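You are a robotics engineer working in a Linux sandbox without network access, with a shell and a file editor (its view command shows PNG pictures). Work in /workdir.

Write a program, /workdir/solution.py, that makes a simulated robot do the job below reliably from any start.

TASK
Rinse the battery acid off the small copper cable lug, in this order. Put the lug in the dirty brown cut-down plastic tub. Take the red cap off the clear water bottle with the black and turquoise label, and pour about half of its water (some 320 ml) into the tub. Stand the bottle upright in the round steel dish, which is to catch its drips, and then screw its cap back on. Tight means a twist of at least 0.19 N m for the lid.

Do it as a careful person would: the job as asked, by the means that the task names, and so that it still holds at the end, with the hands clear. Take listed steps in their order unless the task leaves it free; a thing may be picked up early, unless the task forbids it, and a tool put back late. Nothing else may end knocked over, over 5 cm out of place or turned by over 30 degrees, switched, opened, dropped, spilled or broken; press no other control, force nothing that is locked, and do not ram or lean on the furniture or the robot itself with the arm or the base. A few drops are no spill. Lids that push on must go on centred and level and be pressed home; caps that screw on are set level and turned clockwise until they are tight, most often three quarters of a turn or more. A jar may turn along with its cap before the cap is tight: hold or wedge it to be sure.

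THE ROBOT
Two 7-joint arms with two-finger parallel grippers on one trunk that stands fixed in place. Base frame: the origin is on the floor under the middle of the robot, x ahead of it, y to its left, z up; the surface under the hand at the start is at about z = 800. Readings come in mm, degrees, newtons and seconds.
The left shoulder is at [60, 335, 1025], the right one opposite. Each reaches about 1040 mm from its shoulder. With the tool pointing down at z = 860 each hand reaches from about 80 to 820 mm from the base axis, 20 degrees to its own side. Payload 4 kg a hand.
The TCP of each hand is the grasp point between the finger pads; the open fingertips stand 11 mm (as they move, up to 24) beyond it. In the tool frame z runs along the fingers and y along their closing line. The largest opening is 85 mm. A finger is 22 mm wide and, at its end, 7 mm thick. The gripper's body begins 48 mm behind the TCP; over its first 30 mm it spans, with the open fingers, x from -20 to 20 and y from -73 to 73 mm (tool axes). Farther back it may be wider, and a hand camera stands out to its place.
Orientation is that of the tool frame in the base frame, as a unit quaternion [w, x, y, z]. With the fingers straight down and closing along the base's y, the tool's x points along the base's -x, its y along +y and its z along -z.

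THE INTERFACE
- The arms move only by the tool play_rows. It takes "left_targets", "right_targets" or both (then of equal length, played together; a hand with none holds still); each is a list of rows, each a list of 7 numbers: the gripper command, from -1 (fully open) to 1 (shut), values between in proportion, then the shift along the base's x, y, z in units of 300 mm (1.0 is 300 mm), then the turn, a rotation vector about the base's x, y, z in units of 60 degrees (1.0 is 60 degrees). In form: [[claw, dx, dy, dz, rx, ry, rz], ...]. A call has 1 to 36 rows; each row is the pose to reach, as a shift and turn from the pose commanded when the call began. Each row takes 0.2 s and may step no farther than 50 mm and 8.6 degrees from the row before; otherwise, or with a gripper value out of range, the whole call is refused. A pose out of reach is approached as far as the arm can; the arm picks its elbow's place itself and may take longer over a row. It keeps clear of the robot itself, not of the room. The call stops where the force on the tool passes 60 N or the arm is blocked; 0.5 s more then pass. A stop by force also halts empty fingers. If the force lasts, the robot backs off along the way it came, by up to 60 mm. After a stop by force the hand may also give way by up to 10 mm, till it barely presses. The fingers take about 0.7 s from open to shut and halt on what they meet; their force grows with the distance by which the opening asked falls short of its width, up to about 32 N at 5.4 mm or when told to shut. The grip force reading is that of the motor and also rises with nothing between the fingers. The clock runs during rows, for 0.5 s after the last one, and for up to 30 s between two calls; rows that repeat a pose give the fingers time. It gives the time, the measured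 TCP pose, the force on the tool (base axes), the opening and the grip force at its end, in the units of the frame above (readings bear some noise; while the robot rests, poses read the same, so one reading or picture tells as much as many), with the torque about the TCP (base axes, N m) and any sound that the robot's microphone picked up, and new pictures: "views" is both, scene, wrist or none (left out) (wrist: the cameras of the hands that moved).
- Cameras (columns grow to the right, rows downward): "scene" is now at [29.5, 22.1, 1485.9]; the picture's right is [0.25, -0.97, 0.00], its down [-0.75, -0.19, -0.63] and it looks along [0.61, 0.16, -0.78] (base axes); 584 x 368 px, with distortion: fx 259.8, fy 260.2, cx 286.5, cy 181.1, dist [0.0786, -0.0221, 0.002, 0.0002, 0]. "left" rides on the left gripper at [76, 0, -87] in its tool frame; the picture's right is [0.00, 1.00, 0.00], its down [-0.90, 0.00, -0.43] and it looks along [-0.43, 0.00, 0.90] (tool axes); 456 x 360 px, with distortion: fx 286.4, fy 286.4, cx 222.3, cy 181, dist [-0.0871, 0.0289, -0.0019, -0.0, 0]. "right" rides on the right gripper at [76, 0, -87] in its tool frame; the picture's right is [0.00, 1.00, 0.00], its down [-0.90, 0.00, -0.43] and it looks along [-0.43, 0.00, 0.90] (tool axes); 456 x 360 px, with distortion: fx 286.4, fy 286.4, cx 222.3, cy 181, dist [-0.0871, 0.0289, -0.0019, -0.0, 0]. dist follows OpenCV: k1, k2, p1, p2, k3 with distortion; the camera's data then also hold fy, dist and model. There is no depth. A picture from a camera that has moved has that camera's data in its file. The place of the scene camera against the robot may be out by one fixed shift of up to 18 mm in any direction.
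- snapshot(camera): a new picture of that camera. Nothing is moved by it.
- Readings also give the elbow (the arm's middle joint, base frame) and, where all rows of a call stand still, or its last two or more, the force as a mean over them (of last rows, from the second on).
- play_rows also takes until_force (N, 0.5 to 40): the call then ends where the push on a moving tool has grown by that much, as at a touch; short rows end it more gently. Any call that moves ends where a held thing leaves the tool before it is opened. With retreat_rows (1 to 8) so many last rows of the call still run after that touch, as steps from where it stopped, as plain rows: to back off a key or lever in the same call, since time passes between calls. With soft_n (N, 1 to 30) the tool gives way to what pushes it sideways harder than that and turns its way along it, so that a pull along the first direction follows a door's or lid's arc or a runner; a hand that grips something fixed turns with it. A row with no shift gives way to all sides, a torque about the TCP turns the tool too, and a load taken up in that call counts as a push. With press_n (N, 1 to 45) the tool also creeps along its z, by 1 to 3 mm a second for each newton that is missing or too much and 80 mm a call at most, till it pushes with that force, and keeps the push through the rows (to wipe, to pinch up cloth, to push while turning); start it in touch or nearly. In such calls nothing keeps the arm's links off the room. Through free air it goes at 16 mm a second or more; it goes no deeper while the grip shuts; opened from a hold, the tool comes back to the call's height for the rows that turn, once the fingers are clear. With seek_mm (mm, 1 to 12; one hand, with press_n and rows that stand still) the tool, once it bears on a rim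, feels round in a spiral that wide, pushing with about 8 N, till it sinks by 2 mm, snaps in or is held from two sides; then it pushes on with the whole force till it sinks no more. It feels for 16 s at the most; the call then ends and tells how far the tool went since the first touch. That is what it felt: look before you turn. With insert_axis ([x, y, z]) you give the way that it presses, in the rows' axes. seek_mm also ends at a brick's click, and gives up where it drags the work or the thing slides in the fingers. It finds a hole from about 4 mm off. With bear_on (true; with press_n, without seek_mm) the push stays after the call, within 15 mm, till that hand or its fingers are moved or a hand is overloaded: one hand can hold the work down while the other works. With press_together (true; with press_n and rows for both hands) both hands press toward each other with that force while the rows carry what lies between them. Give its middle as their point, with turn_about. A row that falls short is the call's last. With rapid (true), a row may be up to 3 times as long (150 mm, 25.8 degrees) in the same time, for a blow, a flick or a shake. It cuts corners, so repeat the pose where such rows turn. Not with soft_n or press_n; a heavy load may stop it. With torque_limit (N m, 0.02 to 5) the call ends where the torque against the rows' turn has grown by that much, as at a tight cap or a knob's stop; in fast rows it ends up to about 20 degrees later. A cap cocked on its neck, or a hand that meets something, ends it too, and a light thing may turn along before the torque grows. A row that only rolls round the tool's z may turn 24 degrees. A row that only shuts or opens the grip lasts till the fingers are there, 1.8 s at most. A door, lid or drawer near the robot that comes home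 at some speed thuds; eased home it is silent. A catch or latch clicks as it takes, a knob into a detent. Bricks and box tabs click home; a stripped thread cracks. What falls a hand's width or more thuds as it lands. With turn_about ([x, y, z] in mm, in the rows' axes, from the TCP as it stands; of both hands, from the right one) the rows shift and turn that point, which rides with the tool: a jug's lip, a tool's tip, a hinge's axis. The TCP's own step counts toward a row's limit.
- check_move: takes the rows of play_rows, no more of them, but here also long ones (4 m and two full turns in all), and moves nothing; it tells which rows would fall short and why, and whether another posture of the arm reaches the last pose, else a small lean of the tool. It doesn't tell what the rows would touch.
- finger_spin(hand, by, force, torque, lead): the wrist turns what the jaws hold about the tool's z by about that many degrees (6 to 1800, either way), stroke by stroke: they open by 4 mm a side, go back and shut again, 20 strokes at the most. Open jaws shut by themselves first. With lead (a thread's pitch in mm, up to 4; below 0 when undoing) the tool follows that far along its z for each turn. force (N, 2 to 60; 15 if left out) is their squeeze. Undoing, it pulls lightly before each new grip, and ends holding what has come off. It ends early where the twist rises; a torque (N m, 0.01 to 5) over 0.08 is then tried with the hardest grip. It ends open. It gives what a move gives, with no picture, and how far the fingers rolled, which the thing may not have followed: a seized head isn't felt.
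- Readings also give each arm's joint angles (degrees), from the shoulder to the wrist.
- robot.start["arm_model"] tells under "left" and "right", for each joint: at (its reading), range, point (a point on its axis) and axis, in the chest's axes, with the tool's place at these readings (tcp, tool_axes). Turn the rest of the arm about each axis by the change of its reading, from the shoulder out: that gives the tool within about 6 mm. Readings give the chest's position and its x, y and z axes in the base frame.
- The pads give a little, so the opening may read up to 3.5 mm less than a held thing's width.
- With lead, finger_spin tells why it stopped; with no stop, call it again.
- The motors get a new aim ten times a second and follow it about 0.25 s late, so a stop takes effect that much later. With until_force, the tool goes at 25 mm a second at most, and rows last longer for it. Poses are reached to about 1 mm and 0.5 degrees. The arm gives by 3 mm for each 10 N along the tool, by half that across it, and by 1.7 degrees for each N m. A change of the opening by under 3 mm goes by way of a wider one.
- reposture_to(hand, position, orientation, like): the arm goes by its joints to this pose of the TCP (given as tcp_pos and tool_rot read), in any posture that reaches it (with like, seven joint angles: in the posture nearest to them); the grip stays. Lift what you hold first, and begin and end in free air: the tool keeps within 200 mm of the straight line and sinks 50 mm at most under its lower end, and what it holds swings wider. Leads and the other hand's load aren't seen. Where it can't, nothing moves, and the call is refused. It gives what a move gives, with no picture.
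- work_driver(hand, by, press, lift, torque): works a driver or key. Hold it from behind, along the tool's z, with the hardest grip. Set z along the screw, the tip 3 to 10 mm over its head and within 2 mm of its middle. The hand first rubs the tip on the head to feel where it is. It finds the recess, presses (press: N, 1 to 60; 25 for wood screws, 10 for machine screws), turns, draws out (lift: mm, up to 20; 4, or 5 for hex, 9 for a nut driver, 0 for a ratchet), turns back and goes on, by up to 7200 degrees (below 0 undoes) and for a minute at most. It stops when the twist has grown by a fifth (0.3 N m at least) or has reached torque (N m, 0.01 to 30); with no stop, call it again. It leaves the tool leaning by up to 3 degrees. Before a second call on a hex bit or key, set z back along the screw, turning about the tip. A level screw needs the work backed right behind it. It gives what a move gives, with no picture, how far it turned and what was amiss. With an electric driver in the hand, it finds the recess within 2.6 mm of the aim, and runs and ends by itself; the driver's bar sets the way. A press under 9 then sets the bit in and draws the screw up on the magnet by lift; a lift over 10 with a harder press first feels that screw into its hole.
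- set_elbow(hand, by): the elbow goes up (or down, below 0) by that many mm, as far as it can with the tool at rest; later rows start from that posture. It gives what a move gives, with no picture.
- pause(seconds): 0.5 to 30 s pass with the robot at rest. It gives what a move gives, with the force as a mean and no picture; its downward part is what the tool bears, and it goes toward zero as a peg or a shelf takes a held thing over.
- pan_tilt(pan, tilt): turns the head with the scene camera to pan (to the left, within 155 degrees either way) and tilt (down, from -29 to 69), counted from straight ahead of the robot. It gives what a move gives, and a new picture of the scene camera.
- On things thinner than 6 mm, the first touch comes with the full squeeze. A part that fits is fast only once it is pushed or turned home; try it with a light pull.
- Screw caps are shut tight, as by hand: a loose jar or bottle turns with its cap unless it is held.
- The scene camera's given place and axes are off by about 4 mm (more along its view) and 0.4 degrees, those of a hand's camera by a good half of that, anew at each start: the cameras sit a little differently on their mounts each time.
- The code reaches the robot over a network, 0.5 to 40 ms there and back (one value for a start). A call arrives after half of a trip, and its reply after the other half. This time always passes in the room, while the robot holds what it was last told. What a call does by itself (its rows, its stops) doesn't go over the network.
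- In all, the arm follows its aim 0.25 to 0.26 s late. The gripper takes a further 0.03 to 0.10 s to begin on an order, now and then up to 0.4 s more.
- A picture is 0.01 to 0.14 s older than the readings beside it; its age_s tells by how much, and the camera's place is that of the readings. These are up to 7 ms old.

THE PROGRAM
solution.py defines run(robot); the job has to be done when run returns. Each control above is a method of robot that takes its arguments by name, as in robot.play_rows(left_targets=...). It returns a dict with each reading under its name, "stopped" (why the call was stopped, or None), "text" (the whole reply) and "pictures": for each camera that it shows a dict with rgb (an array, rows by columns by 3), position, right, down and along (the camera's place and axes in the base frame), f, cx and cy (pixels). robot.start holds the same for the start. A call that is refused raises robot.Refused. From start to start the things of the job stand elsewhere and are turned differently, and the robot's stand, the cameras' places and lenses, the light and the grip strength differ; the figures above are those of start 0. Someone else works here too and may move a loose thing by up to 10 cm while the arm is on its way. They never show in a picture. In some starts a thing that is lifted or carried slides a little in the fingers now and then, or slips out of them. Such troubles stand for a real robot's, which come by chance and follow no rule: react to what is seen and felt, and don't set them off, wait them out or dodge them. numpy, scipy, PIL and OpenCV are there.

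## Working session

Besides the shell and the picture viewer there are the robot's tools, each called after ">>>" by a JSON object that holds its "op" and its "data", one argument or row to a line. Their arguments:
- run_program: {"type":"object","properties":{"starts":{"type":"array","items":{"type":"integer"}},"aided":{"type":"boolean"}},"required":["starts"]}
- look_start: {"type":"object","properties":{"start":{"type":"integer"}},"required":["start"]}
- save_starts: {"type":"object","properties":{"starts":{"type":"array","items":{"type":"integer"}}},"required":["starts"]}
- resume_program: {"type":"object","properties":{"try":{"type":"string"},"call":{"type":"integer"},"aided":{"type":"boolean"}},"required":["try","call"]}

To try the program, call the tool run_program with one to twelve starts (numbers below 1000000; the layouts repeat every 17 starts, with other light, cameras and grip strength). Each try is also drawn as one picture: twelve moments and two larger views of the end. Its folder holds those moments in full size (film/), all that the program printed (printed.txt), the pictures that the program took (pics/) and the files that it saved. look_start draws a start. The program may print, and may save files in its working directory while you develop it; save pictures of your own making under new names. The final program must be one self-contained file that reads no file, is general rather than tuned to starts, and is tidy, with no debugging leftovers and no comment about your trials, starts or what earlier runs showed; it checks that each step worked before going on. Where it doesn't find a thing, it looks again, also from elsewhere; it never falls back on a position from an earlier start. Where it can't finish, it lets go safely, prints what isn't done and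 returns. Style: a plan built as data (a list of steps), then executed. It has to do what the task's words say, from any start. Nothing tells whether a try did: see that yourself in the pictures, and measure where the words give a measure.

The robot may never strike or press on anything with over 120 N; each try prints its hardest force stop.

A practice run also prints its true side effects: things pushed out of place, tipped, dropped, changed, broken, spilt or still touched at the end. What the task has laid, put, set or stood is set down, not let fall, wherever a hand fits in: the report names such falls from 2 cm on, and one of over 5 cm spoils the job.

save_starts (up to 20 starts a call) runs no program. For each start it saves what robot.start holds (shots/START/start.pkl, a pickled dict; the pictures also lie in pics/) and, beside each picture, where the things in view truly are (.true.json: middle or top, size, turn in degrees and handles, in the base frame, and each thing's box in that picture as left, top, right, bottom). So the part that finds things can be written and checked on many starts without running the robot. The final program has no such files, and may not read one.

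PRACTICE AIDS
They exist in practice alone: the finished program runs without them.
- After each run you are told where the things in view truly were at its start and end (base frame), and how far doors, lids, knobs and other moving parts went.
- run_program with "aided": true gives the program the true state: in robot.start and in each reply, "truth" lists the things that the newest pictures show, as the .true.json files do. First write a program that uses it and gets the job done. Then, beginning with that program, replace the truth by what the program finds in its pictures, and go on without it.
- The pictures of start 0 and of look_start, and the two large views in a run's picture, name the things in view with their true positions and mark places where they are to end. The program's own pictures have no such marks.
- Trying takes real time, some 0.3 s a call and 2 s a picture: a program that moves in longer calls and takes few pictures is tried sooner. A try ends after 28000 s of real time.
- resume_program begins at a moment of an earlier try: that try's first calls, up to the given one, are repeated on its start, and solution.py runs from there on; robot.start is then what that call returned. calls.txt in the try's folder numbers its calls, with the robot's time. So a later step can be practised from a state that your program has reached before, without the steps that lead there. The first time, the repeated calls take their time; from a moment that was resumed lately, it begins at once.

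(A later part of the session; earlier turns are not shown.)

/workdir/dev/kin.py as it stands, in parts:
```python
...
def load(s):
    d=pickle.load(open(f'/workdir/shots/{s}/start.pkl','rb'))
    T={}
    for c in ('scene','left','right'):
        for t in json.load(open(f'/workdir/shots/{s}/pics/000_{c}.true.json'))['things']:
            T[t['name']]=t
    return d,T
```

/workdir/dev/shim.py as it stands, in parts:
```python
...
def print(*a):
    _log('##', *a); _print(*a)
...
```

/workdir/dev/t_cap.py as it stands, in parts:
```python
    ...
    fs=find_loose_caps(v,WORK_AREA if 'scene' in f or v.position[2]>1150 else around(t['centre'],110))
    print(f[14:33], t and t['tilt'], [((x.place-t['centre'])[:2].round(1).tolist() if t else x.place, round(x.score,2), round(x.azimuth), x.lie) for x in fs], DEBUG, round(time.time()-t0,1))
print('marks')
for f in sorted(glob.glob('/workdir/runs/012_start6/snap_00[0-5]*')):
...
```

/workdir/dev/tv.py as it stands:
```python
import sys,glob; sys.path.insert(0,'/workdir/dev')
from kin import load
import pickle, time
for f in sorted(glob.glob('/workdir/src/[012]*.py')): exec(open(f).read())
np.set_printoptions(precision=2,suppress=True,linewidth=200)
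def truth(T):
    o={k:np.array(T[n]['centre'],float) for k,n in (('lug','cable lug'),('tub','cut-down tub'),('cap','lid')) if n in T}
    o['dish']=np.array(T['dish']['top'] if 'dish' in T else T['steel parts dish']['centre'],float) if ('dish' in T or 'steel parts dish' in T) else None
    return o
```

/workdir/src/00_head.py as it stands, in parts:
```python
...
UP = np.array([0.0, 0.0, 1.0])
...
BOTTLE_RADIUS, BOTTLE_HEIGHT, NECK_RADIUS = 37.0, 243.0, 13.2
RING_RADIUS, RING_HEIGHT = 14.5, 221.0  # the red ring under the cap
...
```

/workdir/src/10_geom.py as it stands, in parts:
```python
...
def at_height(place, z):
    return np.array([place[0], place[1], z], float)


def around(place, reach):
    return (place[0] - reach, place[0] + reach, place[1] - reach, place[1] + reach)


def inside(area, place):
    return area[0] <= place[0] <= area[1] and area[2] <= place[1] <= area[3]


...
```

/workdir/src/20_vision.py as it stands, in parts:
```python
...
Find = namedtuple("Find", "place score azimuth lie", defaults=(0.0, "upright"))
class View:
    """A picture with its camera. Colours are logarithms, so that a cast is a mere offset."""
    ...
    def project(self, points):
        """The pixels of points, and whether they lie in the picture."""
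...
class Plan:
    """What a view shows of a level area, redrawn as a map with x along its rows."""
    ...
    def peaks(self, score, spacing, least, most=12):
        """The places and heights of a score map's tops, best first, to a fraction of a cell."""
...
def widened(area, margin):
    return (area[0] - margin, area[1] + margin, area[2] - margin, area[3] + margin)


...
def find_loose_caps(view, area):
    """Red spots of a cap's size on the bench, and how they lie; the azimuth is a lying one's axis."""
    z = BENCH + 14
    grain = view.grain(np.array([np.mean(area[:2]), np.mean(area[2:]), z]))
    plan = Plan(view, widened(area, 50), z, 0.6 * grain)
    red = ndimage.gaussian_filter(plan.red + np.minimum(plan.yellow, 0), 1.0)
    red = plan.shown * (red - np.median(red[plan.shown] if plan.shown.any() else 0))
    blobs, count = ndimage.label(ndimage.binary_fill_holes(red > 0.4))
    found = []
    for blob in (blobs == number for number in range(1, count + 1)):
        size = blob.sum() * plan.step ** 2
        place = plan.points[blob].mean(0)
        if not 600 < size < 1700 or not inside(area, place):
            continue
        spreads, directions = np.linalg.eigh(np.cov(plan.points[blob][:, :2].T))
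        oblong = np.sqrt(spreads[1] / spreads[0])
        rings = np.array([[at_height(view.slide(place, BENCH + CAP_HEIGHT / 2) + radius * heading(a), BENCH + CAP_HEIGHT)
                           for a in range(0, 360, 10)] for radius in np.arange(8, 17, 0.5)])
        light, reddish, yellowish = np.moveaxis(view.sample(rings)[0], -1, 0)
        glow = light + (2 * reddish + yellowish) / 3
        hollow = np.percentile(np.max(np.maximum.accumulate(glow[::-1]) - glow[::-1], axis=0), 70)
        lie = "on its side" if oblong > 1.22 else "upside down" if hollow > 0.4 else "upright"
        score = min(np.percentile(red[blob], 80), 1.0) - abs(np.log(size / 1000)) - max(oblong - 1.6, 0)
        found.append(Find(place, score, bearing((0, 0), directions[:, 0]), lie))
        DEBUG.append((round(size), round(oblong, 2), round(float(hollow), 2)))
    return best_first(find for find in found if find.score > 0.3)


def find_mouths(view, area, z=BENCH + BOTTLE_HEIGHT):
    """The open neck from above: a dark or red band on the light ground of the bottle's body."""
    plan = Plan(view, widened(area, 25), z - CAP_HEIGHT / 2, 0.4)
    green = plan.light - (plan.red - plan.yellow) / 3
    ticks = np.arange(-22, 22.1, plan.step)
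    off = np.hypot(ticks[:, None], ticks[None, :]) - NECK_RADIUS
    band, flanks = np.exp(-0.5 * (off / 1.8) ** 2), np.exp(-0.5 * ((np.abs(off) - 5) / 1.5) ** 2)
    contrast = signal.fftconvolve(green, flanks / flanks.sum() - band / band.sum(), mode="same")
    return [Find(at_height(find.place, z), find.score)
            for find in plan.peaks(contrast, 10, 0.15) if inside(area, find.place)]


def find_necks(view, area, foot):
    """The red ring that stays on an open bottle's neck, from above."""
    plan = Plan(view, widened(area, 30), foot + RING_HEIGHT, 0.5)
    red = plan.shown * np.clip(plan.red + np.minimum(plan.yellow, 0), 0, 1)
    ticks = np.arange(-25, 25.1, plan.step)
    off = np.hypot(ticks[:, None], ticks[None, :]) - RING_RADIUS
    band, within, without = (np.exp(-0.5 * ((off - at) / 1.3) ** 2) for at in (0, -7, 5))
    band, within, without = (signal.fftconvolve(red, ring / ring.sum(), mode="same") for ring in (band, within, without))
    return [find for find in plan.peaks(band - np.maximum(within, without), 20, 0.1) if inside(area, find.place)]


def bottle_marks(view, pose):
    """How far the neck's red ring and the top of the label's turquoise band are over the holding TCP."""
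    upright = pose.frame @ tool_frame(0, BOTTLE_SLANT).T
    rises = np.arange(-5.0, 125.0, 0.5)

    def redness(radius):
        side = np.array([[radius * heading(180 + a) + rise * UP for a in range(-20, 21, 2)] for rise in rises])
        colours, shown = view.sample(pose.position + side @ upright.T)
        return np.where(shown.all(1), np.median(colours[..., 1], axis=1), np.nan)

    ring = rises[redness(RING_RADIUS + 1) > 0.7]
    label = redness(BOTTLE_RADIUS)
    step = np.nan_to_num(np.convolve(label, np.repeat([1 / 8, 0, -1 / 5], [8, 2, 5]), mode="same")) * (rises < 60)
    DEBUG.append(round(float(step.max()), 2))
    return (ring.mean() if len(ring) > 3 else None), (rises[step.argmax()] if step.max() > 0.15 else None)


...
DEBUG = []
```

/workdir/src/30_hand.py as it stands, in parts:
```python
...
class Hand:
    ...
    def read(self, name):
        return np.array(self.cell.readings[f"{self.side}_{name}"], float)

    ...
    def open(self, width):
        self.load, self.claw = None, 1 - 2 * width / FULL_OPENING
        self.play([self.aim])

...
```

```bash
cd /workdir && python3 - <<'EOF'
p='src/20_vision.py'; s=open(p).read()
i=s.index('def find_mouths'); j=s.index('def bottle_marks')
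s=s[:i]+'''def find_necks(view, area, foot):
    """An open bottle from above: its neck is a dark band on the light body, with a red ring under it."""
    def stands_out(plan, layer, radius):
        ticks = np.arange(-24, 24.1, plan.step)
        off = np.hypot(ticks[:, None], ticks[None, :]) - radius
        rings = (np.exp(-0.5 * ((off - at) / 1.6) ** 2) for at in (0, -5, 5))
        band, within, without = (signal.fftconvolve(layer, ring / ring.sum(), mode="same") for ring in rings)
        return plan.shown * (band - (within + without) / 2 - np.abs(within - without) / 4)

    neck, ring = (Plan(view, widened(area, 25), foot + rise, 0.5) for rise in (BOTTLE_HEIGHT - 11, RING_HEIGHT))
    dark = stands_out(neck, (neck.red - neck.yellow) / 3 - neck.light, NECK_RADIUS)
    red = stands_out(ring, np.clip(ring.red + np.minimum(ring.yellow, 0), 0, 1), RING_RADIUS)
    score = dark + 2 * np.minimum(ndimage.maximum_filter(red, 11), dark)
    return [Find(at_height(find.place, foot + BOTTLE_HEIGHT), find.score)
            for find in neck.peaks(score, 20, 0.2) if inside(area, find.place)]


'''+s[j:]
s=s.replace("binary_fill_holes(red > 0.4)","binary_fill_holes(red > 0.27)").replace("if not 600 < size < 1700","if not 700 < size < 1900").replace("min(np.percentile(red[blob], 80), 1.0) - abs(np.log(size / 1000))","min(np.percentile(red[blob], 80), 0.8) - abs(np.log(size / 1150))")
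open(p,'w').write(s)
s=open('dev/t_cap.py').read()
s=s[:s.index("print('marks')")].replace("round(x.score,2)","round(float(x.score),2)").replace(", DEBUG, round(time.time()-t0,1)",", str(DEBUG).replace('np.float64','')")
open('dev/t_cap.py','w').write(s)
EOF
cat > dev/t_neck.py <<'EOF'
exec(open('/workdir/dev/tv.py').read())
def R_(q): w,x,y,z=q; return Rotation.from_quat([x,y,z,w]).as_matrix()
fs=sorted(glob.glob('/workdir/runs/012_start6/snap_0[01][0789]_left*'))+sorted(glob.glob('/workdir/runs/010_start[13479]/snap*set_cap*'))[::2]+sorted(glob.glob('/workdir/runs/010_start[67]/snap_01[5-7]*'))
for f in sys.argv[1:] or fs:
    d=pickle.load(open(f,'rb')); v=View(d['pic']); t=d['truth'].get('bottle')
    if not t: continue
    v.position+=R_(d['state']['left_tool_rot'])@d['shift']; c=np.array(t['centre'],float)
    print(f[-40:-18],(v.position-c-122*UP).round(),[((x.place-c)[:2].round(1).tolist(),round(x.score,2)) for x in find_necks(v,around(c,150),c[2]-121)][:3])
EOF
python3 dev/t_cap.py; python3 dev/t_neck.py
```

```text
loose caps
013_start6/snap_000 90 [([-1.5, 1.6], 0.64, -76, 'on its side')] [(975, (1.41), 0.08)]
013_start6/snap_001 90 [([-3.4, -1.2], 0.69, -71, 'on its side')] [(1031, (1.41), 0.04)]
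013_start6/snap_002 90 [([2.3, 2.3], 0.78, -71, 'on its side')] [(1131, (1.36), 0.0)]
013_start6/snap_003 180 [([-0.6, 0.5], 0.76, -82, 'upside down')] [(1192, (1.03), 1.47)]
013_start6/snap_004 180 [([-3.2, -0.3], 0.73, -54, 'upside down')] [(1227, (1.09), 1.29)]
013_start6/snap_005 180 [([2.6, 1.9], 0.61, 143, 'upright')] [(1284, (1.06), 0.37)]
013_start6/snap_006 90 [([-1.6, 1.5], 0.63, -75, 'on its side')] [(968, (1.42), 0.08)]
013_start6/snap_007 90 [([-3.5, -1.6], 0.7, -70, 'on its side')] [(1039, (1.41), 0.04)]
013_start6/snap_008 90 [([4.2, 4.6], 0.77, -72, 'on its side')] [(1115, (1.36), 0.0)]
013_start6/snap_009 0 [([-0.3, 0.6], 0.75, -74, 'upright')] [(1097, (1.04), 0.12)]
013_start6/snap_010 0 [([-1.5, 0.2], 0.73, -55, 'upright')] [(1201, (1.13), 0.05)]
013_start6/snap_011 0 [([2.3, 2.2], 0.68, -53, 'upright')] [(1301, (1.05), 0.03)]
012_start6/snap_006 0 [([-1.2, 1.5], 0.76, -83, 'upright')] [(1110, (1.03), 0.16)]
012_start6/snap_007 0 [([0.2, 2.2], 0.6, -68, 'upright')] [(1151, (1.04), 0.04)]
012_start6/snap_008 0 [([2.9, 3.7], 0.49, 160, 'upright')] [(1365, (1.14), 0.06)]
012_start6/snap_009 0 [([1.9, 3.3], 0.45, -176, 'upright')] [(1353, (1.19), 0.03)]
012_start6/snap_010 0 [([2.2, 3.9], 0.48, 173, 'on its side')] [(1411, (1.22), 0.08)]
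012_start6/snap_011 0 [([180.9, 19.3], 0.35, -133, 'on its side')] [(1044, (1.57), 0.11)]
010_start7/snap_013 180 [] [(734, (1.46), 0.05)]
010_start7/snap_014 180 [] [(848, (1.75), 0.07)]
010_start7/snap_015 180 [([-2.8, -2.6], 0.42, 139, 'on its side')] [(1686, (1.27), 0.6)]
010_start7/snap_016 180 [([-2.8, -1.9], 0.42, 138, 'on its side')] [(1683, (1.27), 0.63), (756, (2.11), 0.43)]
rkdir/runs/012_start6/ [ 31. 164. 171.] [([134.2, 67.2], 0.22), ([36.5, 85.3], 0.22), ([18.0, 101.1], 0.2)]
rkdir/runs/012_start6/ [-72.  -9. 270.] [([1.5, 1.5], 0.51), ([105.4, -53.6], 0.37), ([111.9, -30.0], 0.28)]
rkdir/runs/012_start6/ [ 24.  -2. 180.] [([-0.0, 2.0], 0.33), ([128.2, -42.6], 0.32), ([13.0, 53.5], 0.29)]
rkdir/runs/012_start6/ [-17.  -3. 161.] [([1.5, 2.1], 0.48), ([103.6, -18.5], 0.29), ([101.3, -41.0], 0.27)]
/010_start1/snap_018_l [-15.   2. 154.] [([-0.8, -0.2], 0.69), ([-32.1, 40.0], 0.29), ([-29.7, -2.2], 0.23)]
/010_start3/snap_018_l [-15.   2. 155.] [([-1.9, 1.0], 0.57), ([-30.1, -3.2], 0.24), ([-32.6, 39.6], 0.24)]
/010_start4/snap_018_l [-18.   6. 154.] [([-4.5, 1.3], 0.63), ([10.5, -41.6], 0.37), ([47.4, -141.0], 0.37)]
/010_start7/snap_018_l [-15.   8. 153.] [([-1.6, 0.7], 0.7), ([-37.9, 18.1], 0.25), ([-112.0, -26.1], 0.22)]
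/010_start7/snap_020_l [-15.   8. 153.] [([-1.6, 0.8], 0.69), ([-38.1, 18.0], 0.26), ([-112.6, -26.4], 0.22)]
/010_start9/snap_020_l [-19.   5. 153.] [([-1.1, 0.2], 0.7), ([-6.0, -63.6], 0.32), ([40.4, -145.8], 0.3)]
r/runs/010_start6/snap [ 127. -347.  270.] []
r/runs/010_start6/snap [ 127. -347.  270.] []
r/runs/010_start6/snap [ 127. -347.  270.] []
/010_start7/snap_015_l [299. 513. 170.] []
/010_start7/snap_016_l [  5. 169. 212.] [([1.7, -4.5], 0.39)]
/010_start7/snap_017_l [  5. 168. 256.] [([0.9, 7.3], 0.22), ([8.2, 32.0], 0.22), ([42.6, 15.5], 0.22)]
```

```bash
cd /workdir && cat > dev/z_neck.py <<'EOF'
exec(open('/workdir/dev/tv.py').read())
def R_(q): w,x,y,z=q; return Rotation.from_quat([x,y,z,w]).as_matrix()
fs=sorted(glob.glob('/workdir/runs/012_start6/snap_0[01][089]_left*'))[-3:]+sorted(glob.glob('/workdir/runs/010_start[49]/snap*set_cap*'))[::2]+sorted(glob.glob('/workdir/runs/010_start7/snap_016*'))
ims=[]
for f in fs:
    d=pickle.load(open(f,'rb')); v=View(d['pic']); c=np.array(d['truth']['bottle']['centre'],float)
    p=Plan(v,around(c,45),c[2]+100,0.45); u,w,sh=v.project(p.points)
    im=cv2.remap(d['pic']['rgb'][:,:,::-1].copy(),u.astype('f4'),w.astype('f4'),cv2.INTER_CUBIC)
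    r=np.clip(p.red*255,0,255).astype('u1'); ims.append(np.vstack([im,np.dstack([r]*3)]))
cv2.imwrite('/workdir/view/neck.png',np.hstack(ims))
EOF
python3 dev/z_neck.py
```

```text
(no output)
```

View /workdir/view/neck.png

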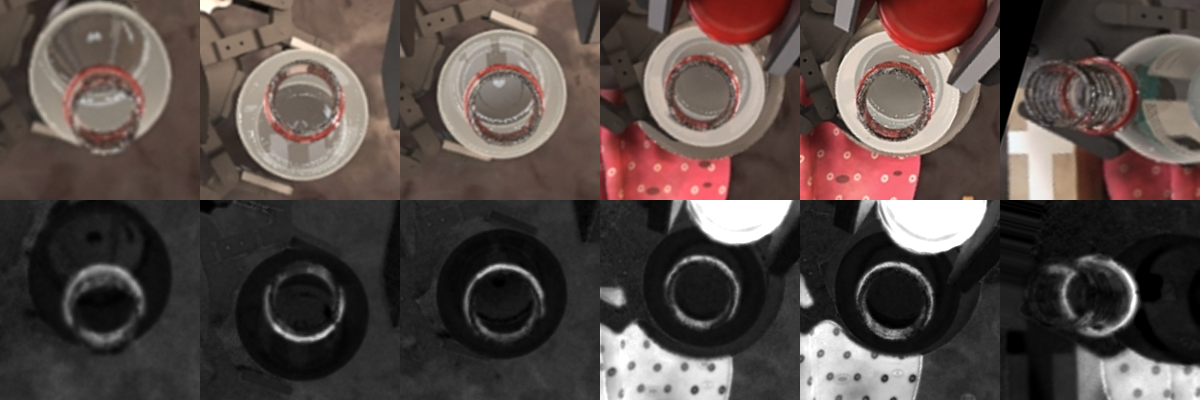

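```bash
cd /workdir && python3 - <<'EOF'
p='src/20_vision.py'; s=open(p).read()
i=s.index('def find_necks'); j=s.index('def bottle_marks')
s=s[:i]+'''def find_necks(view, area, foot):
    """Open bottles from above, by the thin red ring that stays on the neck."""
    plan = Plan(view, widened(area, 25), foot + RING_HEIGHT + 1, 0.5)
    lines = plan.shown * np.clip(ndimage.white_tophat(ndimage.gaussian_filter(plan.red, 1.0), 15) / 0.25, 0, 1)
    ticks = np.arange(-25, 25.1, plan.step)
    off = np.hypot(ticks[:, None], ticks[None, :]) - RING_RADIUS
    band, flanks = np.exp(-0.5 * (off / 1.2) ** 2), np.exp(-0.5 * ((np.abs(off) - 6) / 1.5) ** 2)
    score = signal.fftconvolve(lines, band / band.sum() - flanks / flanks.sum(), mode="same")
    return [Find(at_height(find.place, foot + BOTTLE_HEIGHT), find.score)
            for find in plan.peaks(score, 20, 0.25) if inside(area, find.place)]


'''+s[j:]
open(p,'w').write(s)
EOF
python3 dev/t_neck.py
```

```text
rkdir/runs/012_start6/ [ 31. 164. 171.] []
rkdir/runs/012_start6/ [-72.  -9. 270.] [([1.1, 1.2], 0.55)]
rkdir/runs/012_start6/ [ 24.  -2. 180.] [([2.3, 2.3], 0.46)]
rkdir/runs/012_start6/ [-17.  -3. 161.] [([0.1, 1.2], 0.47)]
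/010_start1/snap_018_l [-15.   2. 154.] [([-1.5, -0.3], 0.66)]
/010_start3/snap_018_l [-15.   2. 155.] [([-2.6, 0.3], 0.59), ([33.8, -30.8], 0.27)]
/010_start4/snap_018_l [-18.   6. 154.] [([-5.0, 1.5], 0.64), ([44.8, -145.4], 0.27), ([-32.7, 1.1], 0.26)]
/010_start7/snap_018_l [-15.   8. 153.] [([-2.1, 1.2], 0.64)]
/010_start7/snap_020_l [-15.   8. 153.] [([-2.0, 1.4], 0.63)]
/010_start9/snap_020_l [-19.   5. 153.] [([-2.0, -0.0], 0.59), ([-38.6, 15.0], 0.26)]
r/runs/010_start6/snap [ 127. -347.  270.] []
r/runs/010_start6/snap [ 127. -347.  270.] []
r/runs/010_start6/snap [ 127. -347.  270.] []
/010_start7/snap_015_l [299. 513. 170.] []
/010_start7/snap_016_l [  5. 169. 212.] [([-0.5, 0.4], 0.63)]
/010_start7/snap_017_l [  5. 168. 256.] [([-1.5, 1.1], 0.68)]
```

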